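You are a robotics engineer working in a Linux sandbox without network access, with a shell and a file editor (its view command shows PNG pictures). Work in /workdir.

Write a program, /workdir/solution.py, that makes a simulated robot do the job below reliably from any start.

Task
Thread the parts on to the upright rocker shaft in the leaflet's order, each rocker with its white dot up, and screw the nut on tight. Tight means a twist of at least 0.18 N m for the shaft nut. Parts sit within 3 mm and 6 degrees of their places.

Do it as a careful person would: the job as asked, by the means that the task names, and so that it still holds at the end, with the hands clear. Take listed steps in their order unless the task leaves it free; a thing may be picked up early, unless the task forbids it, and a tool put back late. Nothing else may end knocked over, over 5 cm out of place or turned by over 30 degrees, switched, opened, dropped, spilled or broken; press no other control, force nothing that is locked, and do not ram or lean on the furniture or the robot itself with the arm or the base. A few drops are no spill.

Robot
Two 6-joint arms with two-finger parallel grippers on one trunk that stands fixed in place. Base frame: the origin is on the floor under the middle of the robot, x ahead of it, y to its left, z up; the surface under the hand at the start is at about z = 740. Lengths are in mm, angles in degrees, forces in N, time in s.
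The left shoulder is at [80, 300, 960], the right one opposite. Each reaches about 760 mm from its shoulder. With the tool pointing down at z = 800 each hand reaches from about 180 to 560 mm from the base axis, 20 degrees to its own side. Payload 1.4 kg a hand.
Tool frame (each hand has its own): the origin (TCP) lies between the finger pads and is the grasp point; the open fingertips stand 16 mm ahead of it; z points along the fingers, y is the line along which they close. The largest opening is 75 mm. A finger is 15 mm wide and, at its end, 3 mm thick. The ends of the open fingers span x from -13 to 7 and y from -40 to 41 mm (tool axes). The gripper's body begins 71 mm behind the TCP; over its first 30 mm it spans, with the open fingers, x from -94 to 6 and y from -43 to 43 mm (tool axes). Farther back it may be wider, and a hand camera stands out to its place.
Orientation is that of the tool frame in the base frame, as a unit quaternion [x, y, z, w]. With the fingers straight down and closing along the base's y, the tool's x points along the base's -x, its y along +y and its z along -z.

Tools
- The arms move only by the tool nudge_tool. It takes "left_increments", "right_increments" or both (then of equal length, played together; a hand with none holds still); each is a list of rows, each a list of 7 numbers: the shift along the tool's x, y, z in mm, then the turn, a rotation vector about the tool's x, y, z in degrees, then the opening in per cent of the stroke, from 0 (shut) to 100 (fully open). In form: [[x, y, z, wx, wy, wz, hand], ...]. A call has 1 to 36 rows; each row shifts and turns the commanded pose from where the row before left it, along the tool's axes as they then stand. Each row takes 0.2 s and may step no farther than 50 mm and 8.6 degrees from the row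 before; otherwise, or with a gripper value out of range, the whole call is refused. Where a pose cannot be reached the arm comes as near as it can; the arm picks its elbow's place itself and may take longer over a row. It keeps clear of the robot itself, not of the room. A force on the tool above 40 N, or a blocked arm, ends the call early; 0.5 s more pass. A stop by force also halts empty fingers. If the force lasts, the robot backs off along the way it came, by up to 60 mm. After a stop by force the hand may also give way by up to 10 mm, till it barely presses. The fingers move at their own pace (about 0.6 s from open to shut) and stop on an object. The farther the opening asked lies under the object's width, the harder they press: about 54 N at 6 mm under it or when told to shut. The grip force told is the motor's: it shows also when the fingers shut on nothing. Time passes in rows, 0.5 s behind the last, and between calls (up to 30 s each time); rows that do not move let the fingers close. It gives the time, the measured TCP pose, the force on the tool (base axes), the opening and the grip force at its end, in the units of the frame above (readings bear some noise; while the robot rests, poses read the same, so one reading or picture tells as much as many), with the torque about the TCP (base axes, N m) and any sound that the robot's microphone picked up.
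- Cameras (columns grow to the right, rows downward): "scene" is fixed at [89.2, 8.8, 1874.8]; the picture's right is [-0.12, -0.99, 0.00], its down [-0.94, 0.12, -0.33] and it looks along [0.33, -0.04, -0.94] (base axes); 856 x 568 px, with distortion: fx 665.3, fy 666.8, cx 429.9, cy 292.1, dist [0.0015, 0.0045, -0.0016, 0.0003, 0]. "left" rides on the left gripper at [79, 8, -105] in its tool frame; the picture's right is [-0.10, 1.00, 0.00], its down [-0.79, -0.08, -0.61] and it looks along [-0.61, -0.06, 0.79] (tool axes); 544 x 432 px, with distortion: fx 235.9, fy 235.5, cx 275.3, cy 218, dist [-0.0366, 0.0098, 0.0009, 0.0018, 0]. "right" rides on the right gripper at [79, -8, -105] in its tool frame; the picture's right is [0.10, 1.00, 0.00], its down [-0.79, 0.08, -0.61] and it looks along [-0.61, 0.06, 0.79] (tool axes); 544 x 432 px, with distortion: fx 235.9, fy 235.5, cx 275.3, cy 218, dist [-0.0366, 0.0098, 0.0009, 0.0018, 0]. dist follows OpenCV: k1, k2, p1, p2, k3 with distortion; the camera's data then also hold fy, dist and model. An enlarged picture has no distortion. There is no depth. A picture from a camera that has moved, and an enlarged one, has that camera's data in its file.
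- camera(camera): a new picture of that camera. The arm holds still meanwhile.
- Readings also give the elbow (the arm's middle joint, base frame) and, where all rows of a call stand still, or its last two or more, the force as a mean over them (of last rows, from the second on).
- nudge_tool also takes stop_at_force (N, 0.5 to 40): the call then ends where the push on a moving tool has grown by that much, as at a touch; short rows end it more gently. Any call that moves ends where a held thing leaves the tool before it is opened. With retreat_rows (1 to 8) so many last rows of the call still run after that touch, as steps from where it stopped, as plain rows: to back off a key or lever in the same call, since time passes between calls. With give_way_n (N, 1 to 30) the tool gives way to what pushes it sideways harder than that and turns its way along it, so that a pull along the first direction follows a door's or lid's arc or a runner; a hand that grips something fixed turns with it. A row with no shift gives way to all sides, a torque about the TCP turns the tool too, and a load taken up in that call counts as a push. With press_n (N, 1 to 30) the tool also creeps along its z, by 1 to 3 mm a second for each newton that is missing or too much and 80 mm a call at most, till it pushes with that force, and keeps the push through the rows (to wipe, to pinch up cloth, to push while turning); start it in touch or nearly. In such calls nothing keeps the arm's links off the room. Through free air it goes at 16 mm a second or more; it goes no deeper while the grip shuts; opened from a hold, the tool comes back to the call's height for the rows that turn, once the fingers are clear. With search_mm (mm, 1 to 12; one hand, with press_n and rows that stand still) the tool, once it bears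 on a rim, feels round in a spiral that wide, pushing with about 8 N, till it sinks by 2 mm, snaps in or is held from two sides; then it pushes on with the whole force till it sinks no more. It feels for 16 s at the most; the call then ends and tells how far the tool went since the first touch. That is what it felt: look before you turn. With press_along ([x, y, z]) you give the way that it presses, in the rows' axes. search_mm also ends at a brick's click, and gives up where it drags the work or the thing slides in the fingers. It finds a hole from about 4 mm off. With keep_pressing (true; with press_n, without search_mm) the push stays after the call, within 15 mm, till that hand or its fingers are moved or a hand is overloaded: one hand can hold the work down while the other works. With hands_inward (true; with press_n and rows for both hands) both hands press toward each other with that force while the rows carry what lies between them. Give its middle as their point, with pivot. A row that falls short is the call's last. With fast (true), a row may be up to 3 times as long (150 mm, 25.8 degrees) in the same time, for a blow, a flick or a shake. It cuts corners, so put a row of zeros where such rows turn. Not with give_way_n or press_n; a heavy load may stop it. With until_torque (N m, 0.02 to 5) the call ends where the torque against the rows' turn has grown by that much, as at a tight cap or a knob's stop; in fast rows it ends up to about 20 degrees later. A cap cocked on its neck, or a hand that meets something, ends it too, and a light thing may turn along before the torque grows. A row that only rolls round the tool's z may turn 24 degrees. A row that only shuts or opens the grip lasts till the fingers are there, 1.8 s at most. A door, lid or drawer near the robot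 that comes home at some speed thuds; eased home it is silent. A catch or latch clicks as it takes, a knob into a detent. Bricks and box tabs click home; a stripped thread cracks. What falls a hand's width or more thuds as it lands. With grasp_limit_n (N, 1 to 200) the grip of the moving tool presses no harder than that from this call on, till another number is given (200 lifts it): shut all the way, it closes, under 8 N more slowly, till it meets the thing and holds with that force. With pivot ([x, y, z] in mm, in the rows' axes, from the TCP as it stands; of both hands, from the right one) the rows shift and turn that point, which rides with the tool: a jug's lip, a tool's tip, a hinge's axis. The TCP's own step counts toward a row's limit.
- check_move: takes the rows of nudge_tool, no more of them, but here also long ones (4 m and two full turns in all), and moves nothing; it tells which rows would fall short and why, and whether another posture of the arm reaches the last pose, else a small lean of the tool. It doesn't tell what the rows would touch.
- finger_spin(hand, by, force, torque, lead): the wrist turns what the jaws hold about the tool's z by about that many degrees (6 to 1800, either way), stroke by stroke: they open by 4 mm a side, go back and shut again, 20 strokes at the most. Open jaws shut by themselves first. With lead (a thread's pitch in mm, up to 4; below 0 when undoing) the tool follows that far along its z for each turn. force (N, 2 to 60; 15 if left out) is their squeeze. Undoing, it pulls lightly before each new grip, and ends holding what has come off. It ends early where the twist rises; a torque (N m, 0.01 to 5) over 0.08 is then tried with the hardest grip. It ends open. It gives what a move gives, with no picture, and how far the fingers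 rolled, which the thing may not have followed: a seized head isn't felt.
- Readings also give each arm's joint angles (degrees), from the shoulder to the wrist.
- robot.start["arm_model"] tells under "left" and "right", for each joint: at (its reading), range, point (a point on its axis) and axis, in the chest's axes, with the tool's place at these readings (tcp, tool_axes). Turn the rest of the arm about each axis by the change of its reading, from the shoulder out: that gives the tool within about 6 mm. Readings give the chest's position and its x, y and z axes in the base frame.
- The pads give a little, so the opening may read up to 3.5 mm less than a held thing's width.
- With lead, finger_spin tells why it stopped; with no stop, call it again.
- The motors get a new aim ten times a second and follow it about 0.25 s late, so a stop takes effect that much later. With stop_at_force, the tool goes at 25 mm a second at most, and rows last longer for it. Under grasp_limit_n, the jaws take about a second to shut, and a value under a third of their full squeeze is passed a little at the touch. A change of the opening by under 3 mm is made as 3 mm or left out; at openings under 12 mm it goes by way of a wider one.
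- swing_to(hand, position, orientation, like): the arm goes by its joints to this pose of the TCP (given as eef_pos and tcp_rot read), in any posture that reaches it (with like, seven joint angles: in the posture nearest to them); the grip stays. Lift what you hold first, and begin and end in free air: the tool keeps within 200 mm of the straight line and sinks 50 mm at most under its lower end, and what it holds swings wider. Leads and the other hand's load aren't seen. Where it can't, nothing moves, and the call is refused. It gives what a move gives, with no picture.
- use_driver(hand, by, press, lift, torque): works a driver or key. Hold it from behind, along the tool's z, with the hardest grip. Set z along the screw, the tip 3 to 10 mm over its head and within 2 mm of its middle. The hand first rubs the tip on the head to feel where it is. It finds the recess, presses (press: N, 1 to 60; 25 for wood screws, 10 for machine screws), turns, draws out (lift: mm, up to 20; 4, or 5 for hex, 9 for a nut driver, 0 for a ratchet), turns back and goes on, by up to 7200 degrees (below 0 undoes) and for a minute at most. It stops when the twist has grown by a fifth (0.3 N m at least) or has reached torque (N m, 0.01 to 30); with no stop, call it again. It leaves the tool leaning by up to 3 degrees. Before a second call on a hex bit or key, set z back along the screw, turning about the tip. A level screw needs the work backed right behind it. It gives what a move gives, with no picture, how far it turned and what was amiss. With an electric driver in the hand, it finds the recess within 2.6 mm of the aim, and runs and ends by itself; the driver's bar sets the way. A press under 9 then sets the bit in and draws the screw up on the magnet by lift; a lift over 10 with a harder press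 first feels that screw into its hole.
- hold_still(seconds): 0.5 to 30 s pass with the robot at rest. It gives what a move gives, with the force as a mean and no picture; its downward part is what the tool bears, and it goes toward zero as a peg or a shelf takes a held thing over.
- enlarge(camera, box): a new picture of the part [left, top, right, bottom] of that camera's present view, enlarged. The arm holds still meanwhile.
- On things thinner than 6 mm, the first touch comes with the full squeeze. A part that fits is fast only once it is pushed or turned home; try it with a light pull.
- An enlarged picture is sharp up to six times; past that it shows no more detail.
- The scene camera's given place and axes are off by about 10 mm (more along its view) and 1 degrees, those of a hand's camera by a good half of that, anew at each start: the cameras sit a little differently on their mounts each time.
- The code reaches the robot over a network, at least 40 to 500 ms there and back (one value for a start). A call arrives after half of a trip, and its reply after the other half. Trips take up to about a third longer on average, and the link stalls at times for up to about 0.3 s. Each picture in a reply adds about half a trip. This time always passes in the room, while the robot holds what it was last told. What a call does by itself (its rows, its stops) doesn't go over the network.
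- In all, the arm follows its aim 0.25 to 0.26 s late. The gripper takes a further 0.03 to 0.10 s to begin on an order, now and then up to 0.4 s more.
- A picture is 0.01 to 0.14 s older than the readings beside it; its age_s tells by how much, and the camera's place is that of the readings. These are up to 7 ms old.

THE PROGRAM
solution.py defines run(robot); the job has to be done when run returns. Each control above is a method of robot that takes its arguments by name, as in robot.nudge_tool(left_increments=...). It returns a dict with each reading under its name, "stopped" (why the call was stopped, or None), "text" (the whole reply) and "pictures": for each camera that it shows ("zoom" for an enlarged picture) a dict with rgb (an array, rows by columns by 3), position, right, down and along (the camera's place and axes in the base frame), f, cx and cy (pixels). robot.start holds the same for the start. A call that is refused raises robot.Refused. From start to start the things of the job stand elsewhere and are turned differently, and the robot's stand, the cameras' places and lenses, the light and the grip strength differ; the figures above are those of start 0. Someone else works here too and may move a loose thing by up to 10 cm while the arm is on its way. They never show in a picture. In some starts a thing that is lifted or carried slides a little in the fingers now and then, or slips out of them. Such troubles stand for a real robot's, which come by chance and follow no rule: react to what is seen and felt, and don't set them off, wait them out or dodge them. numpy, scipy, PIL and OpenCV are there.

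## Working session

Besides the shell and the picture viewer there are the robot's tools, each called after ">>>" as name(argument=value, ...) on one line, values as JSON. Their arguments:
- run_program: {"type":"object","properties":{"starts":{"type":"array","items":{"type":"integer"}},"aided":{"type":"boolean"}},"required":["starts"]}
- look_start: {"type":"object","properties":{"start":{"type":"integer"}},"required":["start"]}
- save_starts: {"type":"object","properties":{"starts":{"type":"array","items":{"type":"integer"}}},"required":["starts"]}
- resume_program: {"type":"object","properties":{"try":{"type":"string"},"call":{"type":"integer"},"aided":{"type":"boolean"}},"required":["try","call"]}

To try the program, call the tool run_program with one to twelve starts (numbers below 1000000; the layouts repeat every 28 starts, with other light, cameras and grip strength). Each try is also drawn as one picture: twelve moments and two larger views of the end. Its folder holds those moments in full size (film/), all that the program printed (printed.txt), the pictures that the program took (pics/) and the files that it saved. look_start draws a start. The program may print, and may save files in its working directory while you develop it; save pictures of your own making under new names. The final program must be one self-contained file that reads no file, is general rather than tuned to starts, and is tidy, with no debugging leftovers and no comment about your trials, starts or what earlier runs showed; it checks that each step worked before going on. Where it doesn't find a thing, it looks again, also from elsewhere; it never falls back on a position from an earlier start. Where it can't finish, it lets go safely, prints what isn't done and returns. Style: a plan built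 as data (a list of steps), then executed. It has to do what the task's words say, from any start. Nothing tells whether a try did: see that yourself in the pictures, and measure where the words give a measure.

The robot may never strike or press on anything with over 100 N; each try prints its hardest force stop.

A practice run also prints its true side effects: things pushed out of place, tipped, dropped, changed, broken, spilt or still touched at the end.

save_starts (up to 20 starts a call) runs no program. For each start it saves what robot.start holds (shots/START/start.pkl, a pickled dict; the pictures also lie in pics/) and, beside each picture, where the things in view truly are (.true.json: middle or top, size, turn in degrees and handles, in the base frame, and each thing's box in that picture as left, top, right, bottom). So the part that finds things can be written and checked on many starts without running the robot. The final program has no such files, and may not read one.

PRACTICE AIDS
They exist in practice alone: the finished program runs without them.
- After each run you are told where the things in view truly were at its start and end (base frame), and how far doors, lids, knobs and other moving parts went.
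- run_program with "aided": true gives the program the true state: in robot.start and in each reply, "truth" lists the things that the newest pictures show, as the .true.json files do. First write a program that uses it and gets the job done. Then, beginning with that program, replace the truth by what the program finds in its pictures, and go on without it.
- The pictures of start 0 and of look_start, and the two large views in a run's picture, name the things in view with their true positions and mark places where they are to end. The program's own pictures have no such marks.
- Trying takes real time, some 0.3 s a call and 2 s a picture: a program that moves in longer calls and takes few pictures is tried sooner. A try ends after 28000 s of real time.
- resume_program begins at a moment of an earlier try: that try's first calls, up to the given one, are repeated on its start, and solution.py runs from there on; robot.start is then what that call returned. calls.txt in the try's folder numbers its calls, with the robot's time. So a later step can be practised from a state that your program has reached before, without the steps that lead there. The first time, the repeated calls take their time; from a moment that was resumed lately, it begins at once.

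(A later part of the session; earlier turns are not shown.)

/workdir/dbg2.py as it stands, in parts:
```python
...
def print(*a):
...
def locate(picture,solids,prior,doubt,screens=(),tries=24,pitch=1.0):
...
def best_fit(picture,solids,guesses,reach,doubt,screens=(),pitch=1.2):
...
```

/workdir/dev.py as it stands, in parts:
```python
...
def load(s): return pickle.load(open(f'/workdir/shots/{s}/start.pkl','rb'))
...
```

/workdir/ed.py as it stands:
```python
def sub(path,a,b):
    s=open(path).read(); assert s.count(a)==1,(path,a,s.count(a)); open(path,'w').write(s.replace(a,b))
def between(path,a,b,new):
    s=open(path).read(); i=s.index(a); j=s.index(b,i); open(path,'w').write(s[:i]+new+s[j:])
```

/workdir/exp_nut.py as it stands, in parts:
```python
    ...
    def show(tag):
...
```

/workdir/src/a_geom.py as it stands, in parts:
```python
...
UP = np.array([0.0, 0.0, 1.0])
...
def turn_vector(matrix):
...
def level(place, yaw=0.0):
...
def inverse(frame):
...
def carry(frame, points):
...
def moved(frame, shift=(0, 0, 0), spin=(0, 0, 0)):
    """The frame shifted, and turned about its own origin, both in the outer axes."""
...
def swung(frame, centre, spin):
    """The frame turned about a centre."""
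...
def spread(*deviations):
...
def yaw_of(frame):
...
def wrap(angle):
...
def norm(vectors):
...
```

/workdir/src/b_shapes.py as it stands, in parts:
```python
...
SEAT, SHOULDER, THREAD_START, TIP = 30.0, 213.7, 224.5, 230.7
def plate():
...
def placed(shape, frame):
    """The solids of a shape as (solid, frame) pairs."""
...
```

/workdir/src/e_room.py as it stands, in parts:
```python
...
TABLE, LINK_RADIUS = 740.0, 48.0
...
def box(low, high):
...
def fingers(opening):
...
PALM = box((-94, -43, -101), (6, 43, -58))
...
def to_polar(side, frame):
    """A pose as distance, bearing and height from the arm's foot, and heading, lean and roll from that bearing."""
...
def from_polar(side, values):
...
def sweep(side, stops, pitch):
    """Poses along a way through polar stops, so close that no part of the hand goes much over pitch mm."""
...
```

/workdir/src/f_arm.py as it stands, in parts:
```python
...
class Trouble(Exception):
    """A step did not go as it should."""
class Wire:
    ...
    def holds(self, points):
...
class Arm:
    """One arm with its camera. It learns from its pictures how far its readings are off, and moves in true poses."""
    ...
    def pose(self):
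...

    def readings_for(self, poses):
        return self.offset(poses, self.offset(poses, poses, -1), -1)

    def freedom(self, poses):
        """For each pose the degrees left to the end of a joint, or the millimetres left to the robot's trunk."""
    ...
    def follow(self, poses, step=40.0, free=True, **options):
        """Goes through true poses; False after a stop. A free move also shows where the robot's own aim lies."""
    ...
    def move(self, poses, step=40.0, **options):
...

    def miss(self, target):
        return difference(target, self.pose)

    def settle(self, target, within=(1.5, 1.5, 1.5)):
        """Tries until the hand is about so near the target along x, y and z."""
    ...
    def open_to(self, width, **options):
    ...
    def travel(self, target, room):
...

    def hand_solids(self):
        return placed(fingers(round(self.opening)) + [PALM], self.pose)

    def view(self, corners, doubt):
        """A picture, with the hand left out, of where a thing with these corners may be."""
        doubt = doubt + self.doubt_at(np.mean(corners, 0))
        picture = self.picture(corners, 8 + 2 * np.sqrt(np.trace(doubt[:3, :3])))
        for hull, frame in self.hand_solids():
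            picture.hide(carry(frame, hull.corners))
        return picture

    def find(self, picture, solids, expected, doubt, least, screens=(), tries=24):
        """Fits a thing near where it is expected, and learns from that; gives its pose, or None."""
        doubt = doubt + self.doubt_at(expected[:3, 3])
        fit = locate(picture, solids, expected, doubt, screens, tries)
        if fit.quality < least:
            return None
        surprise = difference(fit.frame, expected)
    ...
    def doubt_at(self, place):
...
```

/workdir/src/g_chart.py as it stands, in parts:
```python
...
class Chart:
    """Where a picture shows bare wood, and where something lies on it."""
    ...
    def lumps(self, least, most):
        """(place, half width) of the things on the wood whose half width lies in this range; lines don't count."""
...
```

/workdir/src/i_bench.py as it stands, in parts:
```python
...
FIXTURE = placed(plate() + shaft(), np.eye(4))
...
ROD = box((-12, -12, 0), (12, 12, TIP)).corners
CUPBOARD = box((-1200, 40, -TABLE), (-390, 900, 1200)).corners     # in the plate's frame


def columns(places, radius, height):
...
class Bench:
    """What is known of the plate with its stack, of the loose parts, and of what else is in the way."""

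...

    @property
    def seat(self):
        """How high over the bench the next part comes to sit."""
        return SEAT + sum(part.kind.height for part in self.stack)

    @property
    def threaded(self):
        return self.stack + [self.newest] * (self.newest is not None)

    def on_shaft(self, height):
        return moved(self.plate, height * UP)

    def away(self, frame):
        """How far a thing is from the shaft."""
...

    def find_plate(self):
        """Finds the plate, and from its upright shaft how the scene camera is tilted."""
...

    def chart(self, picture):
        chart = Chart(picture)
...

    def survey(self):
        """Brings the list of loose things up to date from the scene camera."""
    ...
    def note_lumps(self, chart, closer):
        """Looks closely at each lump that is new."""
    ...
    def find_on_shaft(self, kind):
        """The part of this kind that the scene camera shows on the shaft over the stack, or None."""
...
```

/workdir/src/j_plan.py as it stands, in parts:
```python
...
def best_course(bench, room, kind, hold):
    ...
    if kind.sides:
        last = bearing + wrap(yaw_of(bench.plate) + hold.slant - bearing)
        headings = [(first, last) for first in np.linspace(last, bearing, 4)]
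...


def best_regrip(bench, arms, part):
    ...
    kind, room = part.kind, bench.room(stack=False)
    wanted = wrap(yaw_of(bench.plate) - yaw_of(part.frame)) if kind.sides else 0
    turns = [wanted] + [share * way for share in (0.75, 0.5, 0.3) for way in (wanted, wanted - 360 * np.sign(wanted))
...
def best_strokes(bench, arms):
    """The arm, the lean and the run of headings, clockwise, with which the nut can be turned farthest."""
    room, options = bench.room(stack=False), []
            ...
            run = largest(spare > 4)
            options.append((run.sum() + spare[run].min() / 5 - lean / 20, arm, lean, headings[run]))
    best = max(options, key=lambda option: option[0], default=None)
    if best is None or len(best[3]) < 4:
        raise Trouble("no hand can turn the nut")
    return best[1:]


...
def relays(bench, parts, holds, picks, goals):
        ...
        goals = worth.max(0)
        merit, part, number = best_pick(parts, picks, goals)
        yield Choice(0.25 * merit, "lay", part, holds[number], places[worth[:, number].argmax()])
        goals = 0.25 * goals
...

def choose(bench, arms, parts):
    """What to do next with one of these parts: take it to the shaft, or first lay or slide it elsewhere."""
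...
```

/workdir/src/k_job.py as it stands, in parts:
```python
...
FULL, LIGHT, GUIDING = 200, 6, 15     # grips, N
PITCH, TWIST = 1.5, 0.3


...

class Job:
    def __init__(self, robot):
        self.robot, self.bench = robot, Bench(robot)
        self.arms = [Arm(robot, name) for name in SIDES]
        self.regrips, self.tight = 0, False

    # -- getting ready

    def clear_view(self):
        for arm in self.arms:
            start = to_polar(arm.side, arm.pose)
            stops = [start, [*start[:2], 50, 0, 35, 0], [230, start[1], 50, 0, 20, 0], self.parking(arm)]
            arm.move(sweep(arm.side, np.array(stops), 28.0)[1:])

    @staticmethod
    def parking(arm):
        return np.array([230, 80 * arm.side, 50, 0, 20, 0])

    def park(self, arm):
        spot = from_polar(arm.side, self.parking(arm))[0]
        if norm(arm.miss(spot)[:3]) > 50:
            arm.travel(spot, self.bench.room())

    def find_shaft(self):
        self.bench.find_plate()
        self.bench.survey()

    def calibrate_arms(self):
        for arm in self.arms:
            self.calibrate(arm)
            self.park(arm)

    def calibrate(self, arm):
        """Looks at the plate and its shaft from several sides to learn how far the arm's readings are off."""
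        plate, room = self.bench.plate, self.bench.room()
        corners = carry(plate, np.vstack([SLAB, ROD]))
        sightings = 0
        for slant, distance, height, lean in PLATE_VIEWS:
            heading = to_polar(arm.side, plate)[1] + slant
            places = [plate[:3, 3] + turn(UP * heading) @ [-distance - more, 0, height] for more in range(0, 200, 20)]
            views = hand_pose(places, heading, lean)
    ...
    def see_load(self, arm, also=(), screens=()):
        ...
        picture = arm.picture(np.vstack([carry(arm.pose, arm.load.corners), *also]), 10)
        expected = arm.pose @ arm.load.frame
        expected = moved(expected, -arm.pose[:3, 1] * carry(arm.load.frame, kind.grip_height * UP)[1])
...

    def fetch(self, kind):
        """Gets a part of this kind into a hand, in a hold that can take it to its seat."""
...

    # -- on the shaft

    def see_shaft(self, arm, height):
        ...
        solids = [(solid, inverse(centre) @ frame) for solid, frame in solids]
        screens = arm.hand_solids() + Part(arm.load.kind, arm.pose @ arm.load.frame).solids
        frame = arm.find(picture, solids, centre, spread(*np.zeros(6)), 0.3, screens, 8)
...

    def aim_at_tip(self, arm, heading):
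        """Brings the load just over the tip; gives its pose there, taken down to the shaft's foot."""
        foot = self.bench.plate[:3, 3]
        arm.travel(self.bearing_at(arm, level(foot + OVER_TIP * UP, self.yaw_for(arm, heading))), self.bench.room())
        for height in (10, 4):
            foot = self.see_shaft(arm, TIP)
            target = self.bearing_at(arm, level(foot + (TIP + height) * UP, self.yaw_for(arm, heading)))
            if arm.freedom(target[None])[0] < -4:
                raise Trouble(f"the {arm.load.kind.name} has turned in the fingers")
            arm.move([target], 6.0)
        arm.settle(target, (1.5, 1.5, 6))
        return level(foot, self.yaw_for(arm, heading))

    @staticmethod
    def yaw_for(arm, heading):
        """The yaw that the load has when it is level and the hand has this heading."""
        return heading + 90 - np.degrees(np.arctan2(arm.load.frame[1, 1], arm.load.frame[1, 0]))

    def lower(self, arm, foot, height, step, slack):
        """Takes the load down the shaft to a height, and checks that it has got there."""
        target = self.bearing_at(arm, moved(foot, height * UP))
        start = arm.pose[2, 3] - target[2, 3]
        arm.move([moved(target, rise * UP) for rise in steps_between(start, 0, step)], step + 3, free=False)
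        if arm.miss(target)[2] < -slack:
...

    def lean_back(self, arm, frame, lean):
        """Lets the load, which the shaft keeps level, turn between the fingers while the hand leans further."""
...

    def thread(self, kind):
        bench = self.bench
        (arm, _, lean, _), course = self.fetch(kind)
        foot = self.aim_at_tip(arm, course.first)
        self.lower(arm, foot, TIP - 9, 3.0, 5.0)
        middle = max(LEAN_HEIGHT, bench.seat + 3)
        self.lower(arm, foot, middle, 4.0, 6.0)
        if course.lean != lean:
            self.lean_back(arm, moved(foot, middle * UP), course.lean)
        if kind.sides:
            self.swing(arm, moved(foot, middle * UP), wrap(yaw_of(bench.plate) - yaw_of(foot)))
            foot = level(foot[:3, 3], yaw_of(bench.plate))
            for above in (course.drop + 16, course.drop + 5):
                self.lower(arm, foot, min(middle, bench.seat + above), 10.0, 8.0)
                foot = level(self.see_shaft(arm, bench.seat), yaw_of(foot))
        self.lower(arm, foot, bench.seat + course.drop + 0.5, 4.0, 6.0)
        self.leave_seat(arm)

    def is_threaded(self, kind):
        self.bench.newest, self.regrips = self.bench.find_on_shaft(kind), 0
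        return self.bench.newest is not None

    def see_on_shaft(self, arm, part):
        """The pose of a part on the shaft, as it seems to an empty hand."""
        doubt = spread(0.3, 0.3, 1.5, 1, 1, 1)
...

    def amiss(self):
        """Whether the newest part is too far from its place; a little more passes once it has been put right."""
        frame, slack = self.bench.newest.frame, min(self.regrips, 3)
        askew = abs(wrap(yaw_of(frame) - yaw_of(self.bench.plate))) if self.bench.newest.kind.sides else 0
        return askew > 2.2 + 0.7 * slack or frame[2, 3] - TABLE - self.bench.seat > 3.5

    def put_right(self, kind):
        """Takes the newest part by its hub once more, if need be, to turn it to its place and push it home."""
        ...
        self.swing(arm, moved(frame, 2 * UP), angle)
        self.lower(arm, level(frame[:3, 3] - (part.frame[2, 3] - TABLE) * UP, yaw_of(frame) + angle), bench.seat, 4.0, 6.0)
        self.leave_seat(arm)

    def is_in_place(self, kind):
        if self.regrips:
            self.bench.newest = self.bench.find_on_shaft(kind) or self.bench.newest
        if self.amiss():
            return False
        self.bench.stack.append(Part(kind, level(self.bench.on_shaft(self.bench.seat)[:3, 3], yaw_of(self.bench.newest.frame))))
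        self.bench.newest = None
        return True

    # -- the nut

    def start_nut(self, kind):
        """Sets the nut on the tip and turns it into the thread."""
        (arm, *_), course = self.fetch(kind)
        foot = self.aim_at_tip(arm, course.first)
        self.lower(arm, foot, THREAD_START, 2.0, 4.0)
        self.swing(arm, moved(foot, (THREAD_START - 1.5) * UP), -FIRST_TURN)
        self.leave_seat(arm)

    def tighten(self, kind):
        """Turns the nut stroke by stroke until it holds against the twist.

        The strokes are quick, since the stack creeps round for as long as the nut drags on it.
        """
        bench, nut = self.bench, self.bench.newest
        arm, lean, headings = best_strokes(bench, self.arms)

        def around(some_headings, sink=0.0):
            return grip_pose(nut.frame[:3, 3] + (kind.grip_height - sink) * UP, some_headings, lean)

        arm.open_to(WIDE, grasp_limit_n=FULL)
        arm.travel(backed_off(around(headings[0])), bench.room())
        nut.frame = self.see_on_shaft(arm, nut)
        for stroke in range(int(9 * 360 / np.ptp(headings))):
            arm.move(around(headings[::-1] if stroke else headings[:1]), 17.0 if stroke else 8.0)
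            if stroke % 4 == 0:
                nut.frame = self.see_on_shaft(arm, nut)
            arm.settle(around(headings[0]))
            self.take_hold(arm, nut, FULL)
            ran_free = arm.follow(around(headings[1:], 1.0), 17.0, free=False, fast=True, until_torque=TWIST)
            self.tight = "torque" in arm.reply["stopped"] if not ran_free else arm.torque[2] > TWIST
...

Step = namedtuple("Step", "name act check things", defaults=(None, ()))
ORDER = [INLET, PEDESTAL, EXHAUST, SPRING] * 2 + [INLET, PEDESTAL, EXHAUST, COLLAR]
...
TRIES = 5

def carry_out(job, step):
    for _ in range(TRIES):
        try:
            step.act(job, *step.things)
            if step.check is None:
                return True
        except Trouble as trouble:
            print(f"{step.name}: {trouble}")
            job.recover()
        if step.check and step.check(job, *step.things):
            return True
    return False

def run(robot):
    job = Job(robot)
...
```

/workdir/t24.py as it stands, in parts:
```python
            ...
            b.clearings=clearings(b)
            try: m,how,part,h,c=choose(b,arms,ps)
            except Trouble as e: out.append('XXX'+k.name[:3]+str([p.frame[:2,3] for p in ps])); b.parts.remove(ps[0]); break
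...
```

```bash
cd /workdir
cp -r src src_v2 && python3 - <<'E'
from ed import *
K='src/k_job.py'
sub(K,'''PITCH, TWIST = 1.5, 0.3
''','''LOOKOUTS = [(330, -40, 110, 0, 40, 0), (330, 15, 110, 0, 40, 0)]     # polar, for the left hand
PITCH = 1.5
SNUG, TIGHT, TWIST, TWIST_PER_DEGREE = 0.15, 0.27, 0.33, 0.0034      # N m, as read: the joints add a little
''')
between(K,'class Job:','    def calibrate_arms','''class Job:
    def __init__(self, robot):
        self.robot, self.bench = robot, Bench(robot)
        self.arms = [Arm(robot, name) for name in SIDES]
        self.tried = []     # the holds that have been tried for the part that is due
        self.regrips, self.twist = 0, 0.0

    # -- getting ready

    def clear_view(self):
        for arm in self.arms:
            start = to_polar(arm.side, arm.pose)
            arm.glide([[*start[:2], 50, 0, 35, 0], [230, start[1], 50, 0, 20, 0], self.parking(arm)])

    @staticmethod
    def parking(arm):
        return np.array([230, 80 * arm.side, 50, 0, 20, 0])

    def park(self, arm):
        spot = from_polar(arm.side, self.parking(arm))[0]
        if norm(arm.miss(spot)[:3]) > 50:
            arm.travel(spot, self.bench.room())

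    def look_around(self, notice):
        """Holds each hand's camera high over the bench, for what the scene camera does not show."""
        for arm in self.arms:
            arm.open_to(75)
            for lookout in LOOKOUTS:
                arm.glide([np.multiply(lookout, [1, arm.side, 1, 1, 1, 1])])
                notice(arm)
            arm.glide([self.parking(arm)])

    def find_shaft(self):
        bench = self.bench
        if not bench.find_plate([Chart(bench.overview())]):
            charts = []
            self.look_around(lambda arm: charts.append(Chart(arm.overview())))
            if not bench.find_plate(charts):
                raise Trouble("the plate with the shaft is not to be seen")
        bench.survey()

''')
between(K,'    def fetch(self','    # -- on the shaft','''    def seek(self, kind):
        """The loose parts of this kind."""
        bench = self.bench
        bench.survey()
        if not bench.loose(kind):
            bench.strangers = []
            bench.survey()
        if not bench.loose(kind):
            bench.strangers = []
            self.look_around(lambda arm: bench.note_lumps(bench.chart(arm.overview()), arm.picture))
        if not bench.loose(kind):
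            raise Trouble(f"no {kind.name} is to be seen")
        return bench.loose(kind)

    def fetch(self, kind):
        """Gets a part of this kind into a hand, in a hold that can take it to its seat."""
        for _ in range(6):
            choice = choose(self.bench, self.arms, self.seek(kind), self.tried)
            self.tried.append(choice.hold)
            if choice.how == "take":
                self.pick(choice)
                return choice.hold, choice.goal
            getattr(self, choice.how)(choice)
            self.tried.pop()
        raise Trouble(f"no good hold on a {kind.name} was found")

''')
between(K,'    def aim_at_tip','    @staticmethod\n    def yaw_for','''    def aim_at_tip(self, arm, heading):
        """Brings the load just over the tip; gives its pose there, taken down to the shaft's foot."""
        for height in (10, 4):
            foot = level(self.see_shaft(arm, TIP), self.yaw_for(arm, heading))
            target = self.bearing_at(arm, moved(foot, (TIP + height) * UP))
            if arm.freedom(target[None])[0] < -4:
                raise Trouble(f"the {arm.load.kind.name} has turned in the fingers")
            arm.move([target], 6.0)
        arm.settle(target, (1.5, 1.5, 6))
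        return foot

    def mount(self, arm, heading, height, slack):
        """Sets the load on the shaft at a height under the tip, and aims anew whenever it catches."""
        over_tip = level(self.bench.on_shaft(OVER_TIP)[:3, 3], self.yaw_for(arm, heading))
        arm.travel(self.bearing_at(arm, over_tip), self.bench.room())
        for _ in range(4):
            foot = self.aim_at_tip(arm, heading)
            if self.sink(arm, foot, height, 2.5, slack):
                return foot
            arm.move([self.bearing_at(arm, moved(foot, OVER_TIP * UP))], 6.0)
        raise Trouble(f"the {arm.load.kind.name} does not go on to the shaft")

''')
between(K,'    def lower(self','    def lean_back','''    def sink(self, arm, foot, height, step, slack):
        """Takes the load down the shaft to a height; tells whether it has got there."""
        target = self.bearing_at(arm, moved(foot, height * UP))
        start = arm.pose[2, 3] - target[2, 3]
        arm.move([moved(target, rise * UP) for rise in steps_between(start, 0, step)], step + 3, free=False)
        if arm.miss(target)[2] < -slack:
            arm.move([moved(target, 0.8 * max(arm.miss(target)[2], -10) * UP)], step + 3, free=False)
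        self.check_load(arm)
        return arm.miss(target)[2] >= -slack

    def lower(self, arm, foot, height, step, slack):
        """Sinks the load to a height; where it jams, it is eased up and centred on the shaft anew."""
        for _ in range(3):
            if self.sink(arm, foot, height, step, slack):
                return
            arm.move([moved(arm.pose, 4 * UP)], 4.0, free=False)
            foot = level(self.see_shaft(arm, arm.load_pose[2, 3] - TABLE), yaw_of(foot))
        raise Trouble(f"the {arm.load.kind.name} does not go down the shaft")

''')
between(K,'    def thread(self','    def see_on_shaft','''    def thread(self, kind):
        bench = self.bench
        (arm, _, lean, _), course = self.fetch(kind)
        foot = self.mount(arm, course.first, TIP - 9, 5.0)
        middle = max(LEAN_HEIGHT, bench.seat + 3)
        self.lower(arm, foot, middle, 4.0, 6.0)
        if course.lean != lean:
            self.lean_back(arm, moved(foot, middle * UP), course.lean)
        if kind.sides:
            self.swing(arm, moved(foot, middle * UP), wrap(bench.seat_yaw - yaw_of(foot)))
            foot = level(foot[:3, 3], bench.seat_yaw)
            for above in (course.drop + 16, course.drop + 5):
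                self.lower(arm, foot, min(middle, bench.seat + above), 10.0, 8.0)
                foot = level(self.see_shaft(arm, bench.seat), bench.seat_yaw)
        self.lower(arm, foot, bench.seat + course.drop + 0.5, 4.0, 6.0)
        self.leave_seat(arm)

    def is_threaded(self, kind):
        self.bench.newest, self.regrips = self.bench.find_on_shaft(kind), 0
        if self.bench.newest:
            self.tried = []
        return self.bench.newest is not None

''')
between(K,'    def amiss(self','    def put_right','''    def amiss(self):
        """Whether the newest part is too far from its place; a little more passes once it has been put right."""
        part, slack = self.bench.newest, 0.8 * min(self.regrips, 4)
        askew = abs(wrap(yaw_of(part.frame) - self.bench.seat_yaw)) if part.kind.sides else 0
        return askew > 2.2 + slack or part.frame[2, 3] - TABLE - self.bench.seat > 3.5 + slack

''')
sub(K,'''        self.lower(arm, level(frame[:3, 3] - (part.frame[2, 3] - TABLE) * UP, yaw_of(frame) + angle), bench.seat, 4.0, 6.0)
''','''        foot = moved(frame, (TABLE - part.frame[2, 3]) * UP, angle * UP)
        self.lower(arm, foot, bench.seat, 4.0, 6.0)
''')
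between(K,'    def is_in_place','Step = namedtuple','''    def is_in_place(self, kind):
        bench = self.bench
        if self.regrips:
            bench.newest = bench.find_on_shaft(kind) or bench.newest
        if self.amiss():
            return False
        bench.stack.append(Part(kind, level(bench.on_shaft(bench.seat)[:3, 3], yaw_of(bench.newest.frame))))
        bench.newest = None
        return True

    # -- the nut

    def start_nut(self, kind):
        """Sets the nut on the tip and turns it into the thread."""
        (arm, *_), course = self.fetch(kind)
        foot = self.mount(arm, course.first, THREAD_START, 4.0)
        self.swing(arm, moved(foot, (THREAD_START - 1.5) * UP), -FIRST_TURN)
        self.leave_seat(arm)

    def tighten(self, kind):
        """Runs the nut down stroke by stroke until it is snug, and then turns it on until the twist is there.

        That last turn is brisk, since the stack creeps round for as long as the nut drags on it.
        """
        bench, nut = self.bench, self.bench.newest
        arm, lean, first, span = best_strokes(bench, self.arms)

        def around(angles, press=0.0):
            return grip_pose(nut.frame[:3, 3] + (kind.grip_height - press) * UP, first - angles, lean)

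        arm.open_to(WIDE, grasp_limit_n=FULL)
        arm.travel(backed_off(around(0)), bench.room())
        nut.frame = self.see_on_shaft(arm, nut)
        arm.move([around(0)], 8.0)
        for stroke in range(int(9 * 360 / span)):
            if stroke % 4 == 0:
                nut.frame = self.see_on_shaft(arm, nut)
            arm.settle(around(0))
            self.take_hold(arm, nut, FULL)
            snug = self.twist >= SNUG
            angle = min(span, (TWIST - self.twist) / TWIST_PER_DEGREE) if snug else span
            self.twist = arm.wring(around(steps_between(0, angle, 8.0), 1.0), None if snug else SNUG)
            self.let_go(arm, WIDE)
            if self.twist >= TIGHT:
                break
            angle = wrap(first + 180 - yaw_of(arm.pose))
            nut.frame[2, 3] = max(nut.frame[2, 3] - PITCH * angle / 360, TABLE + bench.seat - 2)
            arm.move(around(steps_between(angle, 0, 8.0)), 17.0)
        arm.move([backed_off(arm.pose)], 10.0)
        self.park(arm)

    def is_tight(self, kind):
        bench = self.bench
        bench.newest = bench.find_on_shaft(kind) or bench.newest
        return self.twist >= TIGHT and bench.newest.frame[2, 3] < TABLE + bench.seat + 3

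    # -- when a step fails

    def withdraw(self, arm):
        """Lets go of what a hand holds, on the shaft or in a clearing on the bench, and parks the hand."""
        bench = self.bench
        held = arm.load is not None and arm.opening > arm.load.kind.width - 8
        at_shaft = arm.pose[2, 3] > TABLE + SEAT and bench.away(arm.pose) < 30
        if held and not (at_shaft and arm.load_pose[2, 3] < TABLE + TIP - 3):
            arm.move([moved(arm.pose, 20 * UP)], 6.0)
            self.lay_down(arm, best_clearing(bench, arm))
        else:
            self.let_go(arm, max(WIDE, arm.opening + 10) if arm.opening > 6 else 0)
            if at_shaft:
                arm.move([backed_off(arm.pose)], 10.0)
            elif arm.pose[2, 3] < TABLE + HOVER:
                arm.move([moved(arm.pose, HOVER * UP)], 10.0)
        self.park(arm)

    def recover(self):
        for arm in self.arms if self.bench.top is not None else ():
            for _ in range(3):
                if self.attempt("withdraw", self.withdraw, arm):
                    break

    def attempt(self, name, act, *things):
        """Tells whether an act went through, and says why not."""
        try:
            act(*things)
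            return True
        except (Trouble, self.robot.Refused) as trouble:
            print(f"{name}: {trouble}")
            return False


''')
between(K,'def carry_out','def run(','''def carry_out(job, step):
    for _ in range(TRIES):
        went_through = job.attempt(step.name, step.act, job, *step.things)
        if not went_through:
            job.recover()
        if step.check(job, *step.things) if step.check else went_through:
            return True
    return False


''')
F='src/f_arm.py'
sub(F,'''    def readings_for(''','''    @property
    def load_pose(self):
        return self.pose @ self.load.frame

    def readings_for(''')
sub(F,'''    def miss(self, target):''','''    def glide(self, stops):
        """Goes through polar stops that are known to be in free air."""
        self.move(sweep(self.side, np.array([to_polar(self.side, self.pose), *stops]), 28.0)[1:])

    def wring(self, poses, limit):
        """Turns the load clockwise through these poses, or up to a twist; gives the twist at the end."""
        if self.follow(poses, 17.0, free=False, **{"until_torque": limit} if limit else {}):
            return self.torque[2]
        if "torque" not in self.reply["stopped"]:
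            raise Trouble(f"the {self.name} hand was stopped: {self.reply['stopped']}")
        return limit

    def miss(self, target):''')
sub(F,'''    def hand_solids(self):
        return placed(fingers(round(self.opening)) + [PALM], self.pose)

    def view(self, corners, doubt):
        """A picture, with the hand left out, of where a thing with these corners may be."""
        doubt = doubt + self.doubt_at(np.mean(corners, 0))
        picture = self.picture(corners, 8 + 2 * np.sqrt(np.trace(doubt[:3, :3])))
        for hull, frame in self.hand_solids():
            picture.hide(carry(frame, hull.corners))
        return picture
''','''    def hand_solids(self):
        return placed(fingers(round(self.opening)) + [PALM], self.pose)

    def without_hand(self, picture):
        for hull, frame in self.hand_solids():
            picture.hide(carry(frame, hull.corners))
        return picture

    def overview(self):
        shot = self.robot.camera(camera=self.name)["pictures"][self.name]
        return self.without_hand(Picture(shot, self.pose @ self.mount))

    def view(self, corners, doubt):
        """A picture, with the hand left out, of where a thing with these corners may be."""
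        doubt = doubt + self.doubt_at(np.mean(corners, 0))
        return self.without_hand(self.picture(corners, 8 + 2 * np.sqrt(np.trace(doubt[:3, :3]))))
''')
sub(K,"expected = arm.pose @ arm.load.frame","expected = arm.load_pose")
sub(K,"Part(arm.load.kind, arm.pose @ arm.load.frame).solids","Part(arm.load.kind, arm.load_pose).solids")
B='src/i_bench.py'
sub(B,'''CUPBOARD = box((-1200, 40, -TABLE), (-390, 900, 1200)).corners     # in the plate's frame
''','''CUPBOARD = box((-1200, 40, -TABLE), (-390, 900, 1200)).corners     # in the plate's frame
DRAG = 0.4     # degrees by which the nut, as it gets tight, drags each part round on the one below
''')
sub(B,'''    @property
    def threaded(self):''','''    @property
    def seat_yaw(self):
        """The yaw at which the next part is set, so that it ends in line with the plate."""
        return yaw_of(self.plate) + DRAG * (len(self.stack) + 1)

    @property
    def threaded(self):''')
sub(B,'''    def on_shaft(self, height):''','''    def loose(self, kind):
        return [part for part in self.parts if part.kind is kind]

    def on_shaft(self, height):''')
between(B,'    def find_plate','    def chart(self','''    def find_plate(self, charts):
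        """Finds the plate among the lumps on some charts, and from its upright shaft how the scene camera is tilted."""
        for sizes, chart in itertools.product(((24, 55), (7, 24)), charts):
            for place, _ in sorted(chart.lumps(*sizes), key=lambda lump: norm(lump[0][:2])):
                picture = self.picture([place, place + TIP * UP], 70)
                guesses = [level(place, yaw) for yaw in range(0, 180, 10)]
                rough = best_fit(picture, FIXTURE, guesses, 45, spread(25, 25, 12, 1, 1, 20), pitch=2.0).frame
                fit = locate(picture, FIXTURE, level(rough[:3, 3], yaw_of(rough)), spread(3, 3, 12, 1, 1, 2), (), 40)
                if fit.quality > 0.56:
                    upright = turn_vector(level(UP, yaw_of(fit.frame)) @ inverse(fit.frame))
                    picture.frame = swung(picture.frame, picture.frame[:3, 3], upright)
                    found = on_table(swung(fit.frame, picture.frame[:3, 3], upright), picture)
                    self.correction = found @ inverse(fit.frame) @ self.correction
                    self.plate = moved(found, spin=UP * 180 * (found[:2, 1] @ found[:2, 3] < 0))
                    return True
        return False

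''')
P='src/j_plan.py'
sub(P,"last = bearing + wrap(yaw_of(bench.plate) + hold.slant - bearing)","last = bearing + wrap(bench.seat_yaw + hold.slant - bearing)")
sub(P,"wanted = wrap(yaw_of(bench.plate) - yaw_of(part.frame)) if kind.sides else 0","wanted = wrap(bench.seat_yaw - yaw_of(part.frame)) if kind.sides else 0")
sub(P,'''"""The arm, the lean and the run of headings, clockwise, with which the nut can be turned farthest."""''','''"""The arm, the lean, the first heading and the clockwise span with which the nut can be turned farthest."""''')
sub(P,'''            options.append((run.sum() + spare[run].min() / 5 - lean / 20, arm, lean, headings[run]))
    best = max(options, key=lambda option: option[0], default=None)
    if best is None or len(best[3]) < 4:
        raise Trouble("no hand can turn the nut")
    return best[1:]
''','''            merit = run.sum() + spare[run].min() / 5 - lean / 20
            options.append((merit, arm, lean, headings[run][0], np.ptp(headings[run])))
    best = max(options, key=lambda option: option[0], default=None)
    if best is None or best[-1] < 20:
        raise Trouble("no hand can turn the nut")
    return best[1:]


def best_clearing(bench, arm):
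    """The pose on the bench in which a hand can best set down what it holds."""
    places = np.array([level(place, yaw) for place in bench.clearings[:14] for yaw in range(0, 360, 15)])
    if not len(places):
        raise Trouble("there is no room on the bench")
    poses = np.repeat((places @ inverse(arm.load.frame))[:, None], 2, 1)
    poses[..., 2, 3] += [0, HOVER]
    return places[ease(arm, poses, bench.room(), WIDE).argmax()]
''')
sub(P,'''def choose(bench, arms, parts):''','''def is_like(hold, other):
    return hold.arm is other.arm and abs(hold.lean - other.lean) <= 5 and abs(wrap(hold.slant - other.slant)) <= 15


def choose(bench, arms, parts, tried):''')
sub(P,'''    merit, part, number = best_pick(parts, picks, goals)
    choices = [Choice(merit, "take"''','''    picks *= [0.75 ** sum(is_like(hold, other) for other in tried) for hold in holds]
    merit, part, number = best_pick(parts, picks, goals)
    choices = [Choice(merit, "take"''')
E
grep -n "choose(" t24.py; sed -i 's/choose(b,arms,ps)/choose(b,arms,ps,[])/' t24.py; ./build.sh dbg; grep -n "\.tight\b" src/*.py dbg*.py
```

```text
28:            try: m,how,part,h,c=choose(b,arms,ps)
```

```bash
cd /workdir && cat > t40.py <<'E'
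from dev import *
for side in (1,-1):
    for l in LOOKOUTS:
        P=from_polar(side,np.multiply(l,[1,side,1,1,1,1])); print(P[0,:3,3],posture(side,P)[0],freedom(posture(side,P)[0]))
    st=np.array([[230,80*side,50,0,20,0]]+[np.multiply(l,[1,side,1,1,1,1]) for l in LOOKOUTS]); W=sweep(side,st,28); print(freedom(posture(side,W)[0]).min(), W[:,:3,3][[3,6,9,12,15]])
E
python3 t40.py
```

```text
[ 312.79   87.88 1070.  ] [[ 40.   -11.99 101.05  50.89  90.     0.  ]] [31.11]
[ 378.76  385.41 1070.  ] [[-15.   -11.99 101.05  50.89  90.    -0.  ]] [31.11]
16.864895247733088 [[ 157.65  520.92 1016.92]
 [ 214.74  500.26 1023.85]
 [ 267.2   464.59 1030.77]
 [ 311.06  415.02 1037.69]
 [ 342.63  353.76 1044.62]]
[ 312.79  -87.88 1070.  ] [[ 40.   -11.99 101.05  50.89  90.     0.  ]] [31.11]
[ 378.76 -385.41 1070.  ] [[-15.   -11.99 101.05  50.89  90.    -0.  ]] [31.11]
16.864895247733088 [[ 157.65 -520.92 1016.92]
 [ 214.74 -500.26 1023.85]
 [ 267.2  -464.59 1030.77]
 [ 311.06 -415.02 1037.69]
 [ 342.63 -353.76 1044.62]]
```

>>> run_program(starts=[0,4,5,23], aided=true)

```text
start 0: the program ran to its end; ended at 1324 s after 652 calls; force stops 0; side effects: none; picture: runs/029_start0/film.png
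truly, at the start (base frame, mm): inlet rocker middle [346.0, -67.0, 747.0], turned -80.0 degrees; shaft pedestal middle [657.0, -161.0, 749.0], turned -23.0 degrees; exhaust rocker middle [399.0, -400.0, 747.0], turned 170.0 degrees; spacer spring middle [352.0, 98.0, 750.0], turned -87.0 degrees; inlet rocker middle [493.0, 109.0, 747.0], turned 135.0 degrees; shaft pedestal middle [484.0, -419.0, 749.0], turned -110.0 degrees; exhaust rocker middle [451.0, -292.0, 747.0], turned 150.0 degrees; spacer spring middle [420.0, -33.0, 750.0], turned -115.0 degrees; inlet rocker middle [486.0, 9.0, 747.0], turned -66.0 degrees; shaft pedestal middle [649.0, 25.0, 749.0], turned -65.0 degrees; exhaust rocker middle [587.0, -348.0, 747.0], turned 113.0 degrees; end collar middle [573.0, -224.0, 744.0], turned 168.0 degrees; shaft nut middle [329.0, -185.0, 747.0], turned -61.0 degrees; new spacer middle [445.0, -480.0, 746.0], turned 90.0 degrees; new nozzle middle [535.0, -480.0, 767.0], turned 90.0 degrees; right spares cupboard door middle [579.0, 538.0, 920.0], turned to 0.0 degrees (shut 0.0, open 105.0)
truly, at the end (base frame, mm): inlet rocker middle [506.0, -112.0, 777.0], turned -89.0 degrees; shaft pedestal middle [496.0, -109.0, 859.0], turned -91.0 degrees; exhaust rocker middle [506.0, -114.0, 809.0], turned -88.0 degrees; spacer spring middle [505.0, -110.0, 826.0], turned -129.0 degrees; inlet rocker middle [506.0, -112.0, 909.0], turned -92.0 degrees; shaft pedestal middle [496.0, -110.0, 793.0], turned -89.0 degrees; exhaust rocker middle [506.0, -114.0, 875.0], turned -91.0 degrees; spacer spring middle [505.0, -110.0, 892.0], turned -146.0 degrees; inlet rocker middle [506.0, -113.0, 843.0], turned -91.0 degrees; shaft pedestal middle [496.0, -109.0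, 925.0], turned -93.0 degrees; exhaust rocker middle [505.0, -114.0, 940.0], turned -93.0 degrees; end collar middle [505.0, -110.0, 951.0], turned 153.0 degrees; shaft nut middle [505.0, -110.0, 962.0], turned -144.0 degrees; new spacer middle [445.0, -480.0, 746.0], turned 90.0 degrees
truly, parts that move: right spares cupboard door turns from 0 (shut) to 105 (open) degrees: 0 at the start, 0 to 0 on the way, 0 at the end
[652] cpu 140

start 4: the program ran to its end; ended at 1410 s after 712 calls; force stops 0; side effects: none; picture: runs/029_start4/film.png
truly, at the start (base frame, mm): inlet rocker middle [490.0, 239.0, 747.0], turned -82.0 degrees; shaft pedestal middle [535.0, 42.0, 749.0], turned 102.0 degrees; exhaust rocker middle [273.0, 112.0, 747.0], turned 20.0 degrees; spacer spring middle [563.0, 239.0, 750.0], turned 23.0 degrees; inlet rocker middle [458.0, 72.0, 747.0], turned -92.0 degrees; shaft pedestal middle [426.0, -29.0, 749.0], turned -101.0 degrees; exhaust rocker middle [474.0, -189.0, 747.0], turned 76.0 degrees; spacer spring middle [229.0, 314.0, 750.0], turned -19.0 degrees; inlet rocker middle [544.0, 109.0, 747.0], turned -170.0 degrees; shaft pedestal middle [330.0, 223.0, 749.0], turned -57.0 degrees; exhaust rocker middle [571.0, -174.0, 747.0], turned 127.0 degrees; end collar middle [336.0, -10.0, 744.0], turned 96.0 degrees; shaft nut middle [275.0, -58.0, 747.0], turned 142.0 degrees; new nozzle middle [435.0, -280.0, 767.0], turned 90.0 degrees; new spacer middle [345.0, -280.0, 746.0], turned 90.0 degrees; rusty spacer middle [535.0, -280.0, 746.0], turned 90.0 degrees
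truly, at the end (base frame, mm): inlet rocker middle [406.0, 88.0, 777.0], turned -90.0 degrees; shaft pedestal middle [396.0, 89.0, 925.0], turned -82.0 degrees; exhaust rocker middle [406.0, 86.0, 941.0], turned -85.0 degrees; spacer spring middle [405.0, 90.0, 826.0], turned -32.0 degrees; inlet rocker middle [406.0, 88.0, 843.0], turned -87.0 degrees; shaft pedestal middle [396.0, 90.0, 793.0], turned -90.0 degrees; exhaust rocker middle [406.0, 86.0, 875.0], turned -87.0 degrees; spacer spring middle [405.0, 90.0, 892.0], turned -84.0 degrees; inlet rocker middle [406.0, 88.0, 909.0], turned -90.0 degrees; shaft pedestal middle [396.0, 89.0, 859.0], turned -88.0 degrees; exhaust rocker middle [406.0, 86.0, 809.0], turned -90.0 degrees; end collar middle [405.0, 90.0, 952.0], turned 78.0 degrees; shaft nut middle [275.0, -58.0, 747.0], turned 142.0 degrees; scrap tray middle [405.0, -700.0, 755.0], turned -90.0 degrees; new spacer middle [345.0, -280.0, 746.0], turned 90.0 degrees; right spares cupboard door middle [479.0, 738.0, 920.0], turned to 0.0 degrees (shut 0.0, open 105.0)
truly, parts that move: right spares cupboard door turns from 0 (shut) to 105 (open) degrees: 0 at the start, 0 to 0 on the way, 0 at the end
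[67] thread on a blue inlet rocker: the blue inlet rocker is not where it lay
[150] thread on a red exhaust rocker: the right hand was stopped: stopped in row 5 (right hand): the held thing left the tool; the commanded pose is now the measured one
[369] thread on a blue inlet rocker: there is no free way for the left hand
[383] thread on a blue inlet rocker: there is no free way for the left hand
[384] withdraw: there is no free way for the left hand
[448] thread on a pedestal: there is no free way for the left hand
[454] thread on a pedestal: there is no free way for the left hand
[460] thread on a pedestal: there is no free way for the left hand
[538] thread on a red exhaust rocker: the shaft is not to be made out
[594] start the nut on its thread: no nut is to be seen
[623] start the nut on its thread: no nut is to be seen
[651] start the nut on its thread: no nut is to be seen
[679] start the nut on its thread: no nut is to be seen
[708] start the nut on its thread: no nut is to be seen
[712] Not done: start the nut on its thread, screw the nut on tight
[712] cpu 268

start 5: the program ran to its end; ended at 1225 s after 508 calls; force stops 0; side effects: none; picture: runs/029_start5/film.png
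truly, at the start (base frame, mm): inlet rocker middle [507.0, 150.0, 747.0], turned -83.0 degrees; shaft pedestal middle [441.0, 193.0, 749.0], turned -119.0 degrees; exhaust rocker middle [558.0, -87.0, 747.0], turned 44.0 degrees; spacer spring middle [378.0, -4.0, 750.0], turned 160.0 degrees; inlet rocker middle [642.0, 117.0, 747.0], turned -8.0 degrees; shaft pedestal middle [491.0, -233.0, 749.0], turned 111.0 degrees; exhaust rocker middle [449.0, -42.0, 747.0], turned 154.0 degrees; spacer spring middle [726.0, 169.0, 750.0], turned 118.0 degrees; inlet rocker middle [674.0, -20.0, 747.0], turned 87.0 degrees; shaft pedestal middle [545.0, 280.0, 749.0], turned 27.0 degrees; exhaust rocker middle [447.0, -142.0, 747.0], turned 148.0 degrees; end collar middle [424.0, -249.0, 744.0], turned 153.0 degrees; shaft nut middle [454.0, 100.0, 747.0], turned -24.0 degrees; new spacer middle [495.0, -330.0, 746.0], turned 90.0 degrees; new nozzle middle [585.0, -330.0, 767.0], turned 90.0 degrees; rusty spacer middle [685.0, -330.0, 746.0], turned 90.0 degrees
truly, at the end (base frame, mm): inlet rocker middle [556.0, 38.0, 777.0], turned -89.0 degrees; shaft pedestal middle [546.0, 40.0, 793.0], turned -89.0 degrees; exhaust rocker middle [558.0, -87.0, 747.0], turned 44.0 degrees; spacer spring middle [555.0, 40.0, 826.0], turned 170.0 degrees; inlet rocker middle [556.0, 38.0, 843.0], turned -88.0 degrees; shaft pedestal middle [546.0, 40.0, 859.0], turned -88.0 degrees; exhaust rocker middle [556.0, 36.0, 809.0], turned -88.0 degrees; spacer spring middle [555.0, 40.0, 892.0], turned 76.0 degrees; inlet rocker middle [556.0, 38.0, 909.0], turned -87.0 degrees; shaft pedestal middle [438.0, 1.0, 749.0], turned 151.0 degrees; exhaust rocker middle [556.0, 36.0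, 875.0], turned -87.0 degrees; end collar middle [424.0, -249.0, 744.0], turned 153.0 degrees; shaft nut middle [454.0, 100.0, 747.0], turned -24.0 degrees
truly, parts that move: right spares cupboard door turns from 0 (shut) to 105 (open) degrees: 0 at the start, 0 to 0 on the way, 0 at the end
[444] thread on a pedestal: the left hand was stopped: stopped in row 4 (left hand): the arm was blocked; the commanded pose is now the measured one
[459] thread on a pedestal: the left hand was stopped: stopped in row 4 (left hand): the arm was blocked; the commanded pose is now the measured one
[480] thread on a pedestal: the left hand does not get to its place
[492] thread on a pedestal: the left hand was stopped: stopped in row 3 (left hand): the arm was blocked; the commanded pose is now the measured one
[502] thread on a pedestal: the left hand was stopped: stopped in row 12 (left hand): the arm was blocked; the commanded pose is now the measured one
[508] Not done: thread on a pedestal, set the pedestal in its place, thread on a red exhaust rocker, set the red exhaust rocker in its place, thread on a collar, set the collar in its place, start the nut on its thread, screw the nut on tight
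[508] cpu 121

start 23: the program ran to its end; ended at 1024 s after 469 calls; force stops 0; side effects: none; picture: runs/029_start23/film.png
truly, at the start (base frame, mm): inlet rocker middle [606.0, -245.0, 747.0], turned 95.0 degrees; shaft pedestal middle [452.0, -129.0, 749.0], turned -173.0 degrees; exhaust rocker middle [399.0, -235.0, 747.0], turned 30.0 degrees; spacer spring middle [686.0, -309.0, 750.0], turned 41.0 degrees; inlet rocker middle [333.0, -420.0, 747.0], turned 125.0 degrees; shaft pedestal middle [383.0, -583.0, 749.0], turned 11.0 degrees; exhaust rocker middle [240.0, -320.0, 747.0], turned 174.0 degrees; spacer spring middle [439.0, -430.0, 750.0], turned -47.0 degrees; inlet rocker middle [592.0, -360.0, 747.0], turned -115.0 degrees; shaft pedestal middle [410.0, -486.0, 749.0], turned -33.0 degrees; exhaust rocker middle [250.0, -533.0, 747.0], turned 148.0 degrees; end collar middle [271.0, -206.0, 744.0], turned -177.0 degrees; shaft nut middle [291.0, -474.0, 747.0], turned -56.0 degrees; new nozzle middle [145.0, -612.0, 767.0], turned 45.0 degrees; rusty spacer middle [216.0, -682.0, 746.0], turned 45.0 degrees; sooty nozzle middle [166.0, -746.0, 767.0], turned 45.0 degrees
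truly, at the end (base frame, mm): inlet rocker middle [384.0, -331.0, 909.0], turned -131.0 degrees; shaft pedestal middle [378.0, -323.0, 859.0], turned -132.0 degrees; exhaust rocker middle [383.0, -332.0, 875.0], turned -131.0 degrees; spacer spring middle [386.0, -329.0, 892.0], turned -7.0 degrees; inlet rocker middle [384.0, -330.0, 777.0], turned -134.0 degrees; shaft pedestal middle [383.0, -583.0, 749.0], turned 11.0 degrees; exhaust rocker middle [240.0, -320.0, 747.0], turned 174.0 degrees; spacer spring middle [386.0, -329.0, 826.0], turned -77.0 degrees; inlet rocker middle [384.0, -331.0, 843.0], turned -132.0 degrees; shaft pedestal middle [379.0, -322.0, 793.0], turned -135.0 degrees; exhaust rocker middle [383.0, -333.0, 809.0], turned -132.0 degrees; end collar middle [271.0, -206.0, 744.0], turned -177.0 degrees; shaft nut middle [291.0, -474.0, 747.0], turned -56.0 degrees; new spacer middle [81.0, -548.0, 746.0], turned 45.0 degrees; new nozzle middle [145.0, -612.0, 767.0], turned 45.0 degrees; rusty spacer middle [216.0, -682.0, 746.0], turned 45.0 degrees
truly, parts that move: right spares cupboard door turns from 0 (shut) to 105 (open) degrees: 0 at the start, 0 to 0 on the way, 0 at the end
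[47] thread on a blue inlet rocker: the blue inlet rocker is not where it lay
[380] thread on a blue inlet rocker: no blue inlet rocker is to be seen
[407] thread on a blue inlet rocker: no blue inlet rocker is to be seen
[435] thread on a blue inlet rocker: no blue inlet rocker is to be seen
[465] thread on a blue inlet rocker: no blue inlet rocker is to be seen
[469] Not done: thread on a blue inlet rocker, set the blue inlet rocker in its place, thread on a pedestal, set the pedestal in its place, thread on a red exhaust rocker, set the red exhaust rocker in its place, thread on a collar, set the collar in its place, start the nut on its thread, screw the nut on tight
[469] cpu 189
```

```bash
cd /workdir; ./lg.sh 029_start0 560 652 | tail -22 | cut -c1-260; echo; ./lg.sh 029_start23 335 356 o | cut -c1-250
```

```text
632 t1293.7 right rows2 g64 o48.1 gf0.0 F[4.6 0.0 0.7] T[0.02 0.01 -0.02] > tighten miss [-1.3 -0.4 -2.2 -0.2 0.1 -0.1] free 22
633 t1294.8 right rows2 g64 o48.1 gf0.1 F[0.0 -0.5 -0.3] T[0.07 0.04 0.0] > tighten miss [-0.1 -0.5 0.4 -0.1 -0 -0.1] free 22
634 t1296.3 right rows1 g0 {N200} o26.8 gf53.8 F[4.1 0.4 1.0] T[-0.01 0.26 0.05]
635 t1298.6 right rows8 g0 o26.8 gf54.2 F[2.5 -0.1 0.0] T[0.05 -0.15 0.25] > wring miss [0.1 -1.2 -0.4 -0.1 0.5 -1.5] free 34
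636 t1299.6 right rows1 g64 o47.8 gf0.1 F[4.2 1.0 1.3] T[-0.04 0.08 0.09]
637 t1301.9 right rows8 g64 o47.8 gf0.1 F[-6.2 0.3 -1.8] T[-0.02 0.01 -0.01] > tighten miss [0.9 0.3 2.2 0.1 -0.4 0.2] free 22
638 t1302.9 right rows2 g64 o47.8 gf0.1 F[-5.7 0.1 -1.4] T[0.0 -0.01 -0.04] > tighten miss [0.1 -0.2 1.5 -0 0 -0.3] free 22
639 t1303.9 right rows2 g64 o47.8 gf0.1 F[-4.0 0.0 -2.1] T[0.01 -0.04 0.01] > tighten miss [0.4 -0.2 -0.7 -0 -0.2 0.1] free 22
640 t1304.9 right rows1 g0 {N200} o26.5 gf53.5 F[-2.5 1.1 -0.6] T[-0.04 -0.22 0.01]
641 t1306.4 right rows4 g0 o26.0 gf53.9 F[3.8 0.6 1.1] T[-0.11 -0.09 0.21] > wring miss [0.7 -1.3 -1.6 -0.2 0.7 -1.5] free 34
642 t1307.4 right rows1 g64 o48.1 gf0.1 F[4.0 -0.3 1.2] T[0.02 0.04 0.1]
643 t1309.0 right rows5 g64 o48.1 gf0.1 F[-5.6 1.0 -3.1] T[0.01 -0.05 -0.03] > tighten miss [1.4 -0 0.5 0 0.2 -0.1] free 22
# fit d159 see_on_shaft q0.76 d [-0.2 -0.2 0 1.2 0.1 -0 ]
645 t1310.3 right rows2 g64 o48.1 gf0.1 F[-5.1 0.5 -1.8] T[-0.06 -0.03 -0.02] > tighten miss [0.2 0.4 0.7 0.1 0.2 -0 ] free 22
646 t1311.8 right rows1 g0 {N200} o26.5 gf54.0 F[-5.5 0.6 -0.2] T[-0.12 -0.22 -0.05]
647 t1313.6 right rows6 g0 o26.3 gf51.8 F[5.1 0.2 1.1] T[-0.04 -0.03 0.33] > wring miss [-0.3 -2.1 -0.5 0 1.1 -1.7] free 33
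648 t1314.7 right rows1 g64 o48.1 gf0.0 F[0.7 -0.8 0.2] T[0.02 -0.05 0.08]
649 t1316.7 right rows7 g64 o48.1 gf0.1 F[3.4 1.6 1.5] T[0.0 -0.04 -0.06] > tighten miss [-1.1 0.5 -0.9 0.1 0.3 0.2] free 52
650 t1323.5 right rows31 g64 o48.1 gf0.1 F[0.6 -1.4 1.3] T[-0.03 0.0 0.04] > park miss [-0.8 0.3 0.1 0.2 0 -0.2] free 14
# best d160 find_on_shaft q0.87 [506.4 -109.5 955.7] yaw -90.8 tilt 0.1
## stack nut [-0.2 -1.1] truth [('inl' 777.0 -89.0 0) ('sha' 793.0 -89.0 0) ('exh' 809.0 -88.0 0) ('spa' 826.0 -129.0 0) ('inl' 843.0 -91.0 0) ('sha' 859.0 -91.0 0) ('exh' 875.0 -91.0 0) ('spa' 892.0 
## PRINT cpu 140

335 # fit d099 come_down q0.80 d [0.4 0.1 -0 -0.1 -0 0.2]
340 # fit d100 see_load q0.72 d [0.5 0.5 -0.1 0.1 0 0.1] yaw -131.5 z 992.7 tilt 0.5 true [(999.0 -131.0 1)]
340 # fit d101 see_shaft q0.75 d [0.3 -0.7 -0.1 -0 -0 0 ]
342 # fit d102 see_load q0.74 d [0.3 0.3 -0.1 -0 -0 0 ] yaw -131.2 z 981.2 tilt 0.1 true [(988.0 -131.0 0)]
342 # fit d103 see_shaft q0.83 d [0 -0.7 -0.3 0 0 0 ]
351 # fit d104 see_load q0.58 d [0.6 0.6 -0.2 2.7 -2.7 -1.4] yaw -132.6 z 915.1 tilt 3.9 true [(922.0 -131.0 5)]
351 # fit d105 see_shaft q0.67 d [0.5 -0.1 0 -0 -0 0 ]
353 # fit d106 see_load q0.60 d [0.7 0.8 0.3 1 -1.6 1.3] yaw -129.9 z 908.5 tilt 2.1 true [(915.0 -130.0 1)]
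353 # fit d107 see_shaft q0.56 d [-0.1 -0.3 -0.2 -0 -0 0 ]
```

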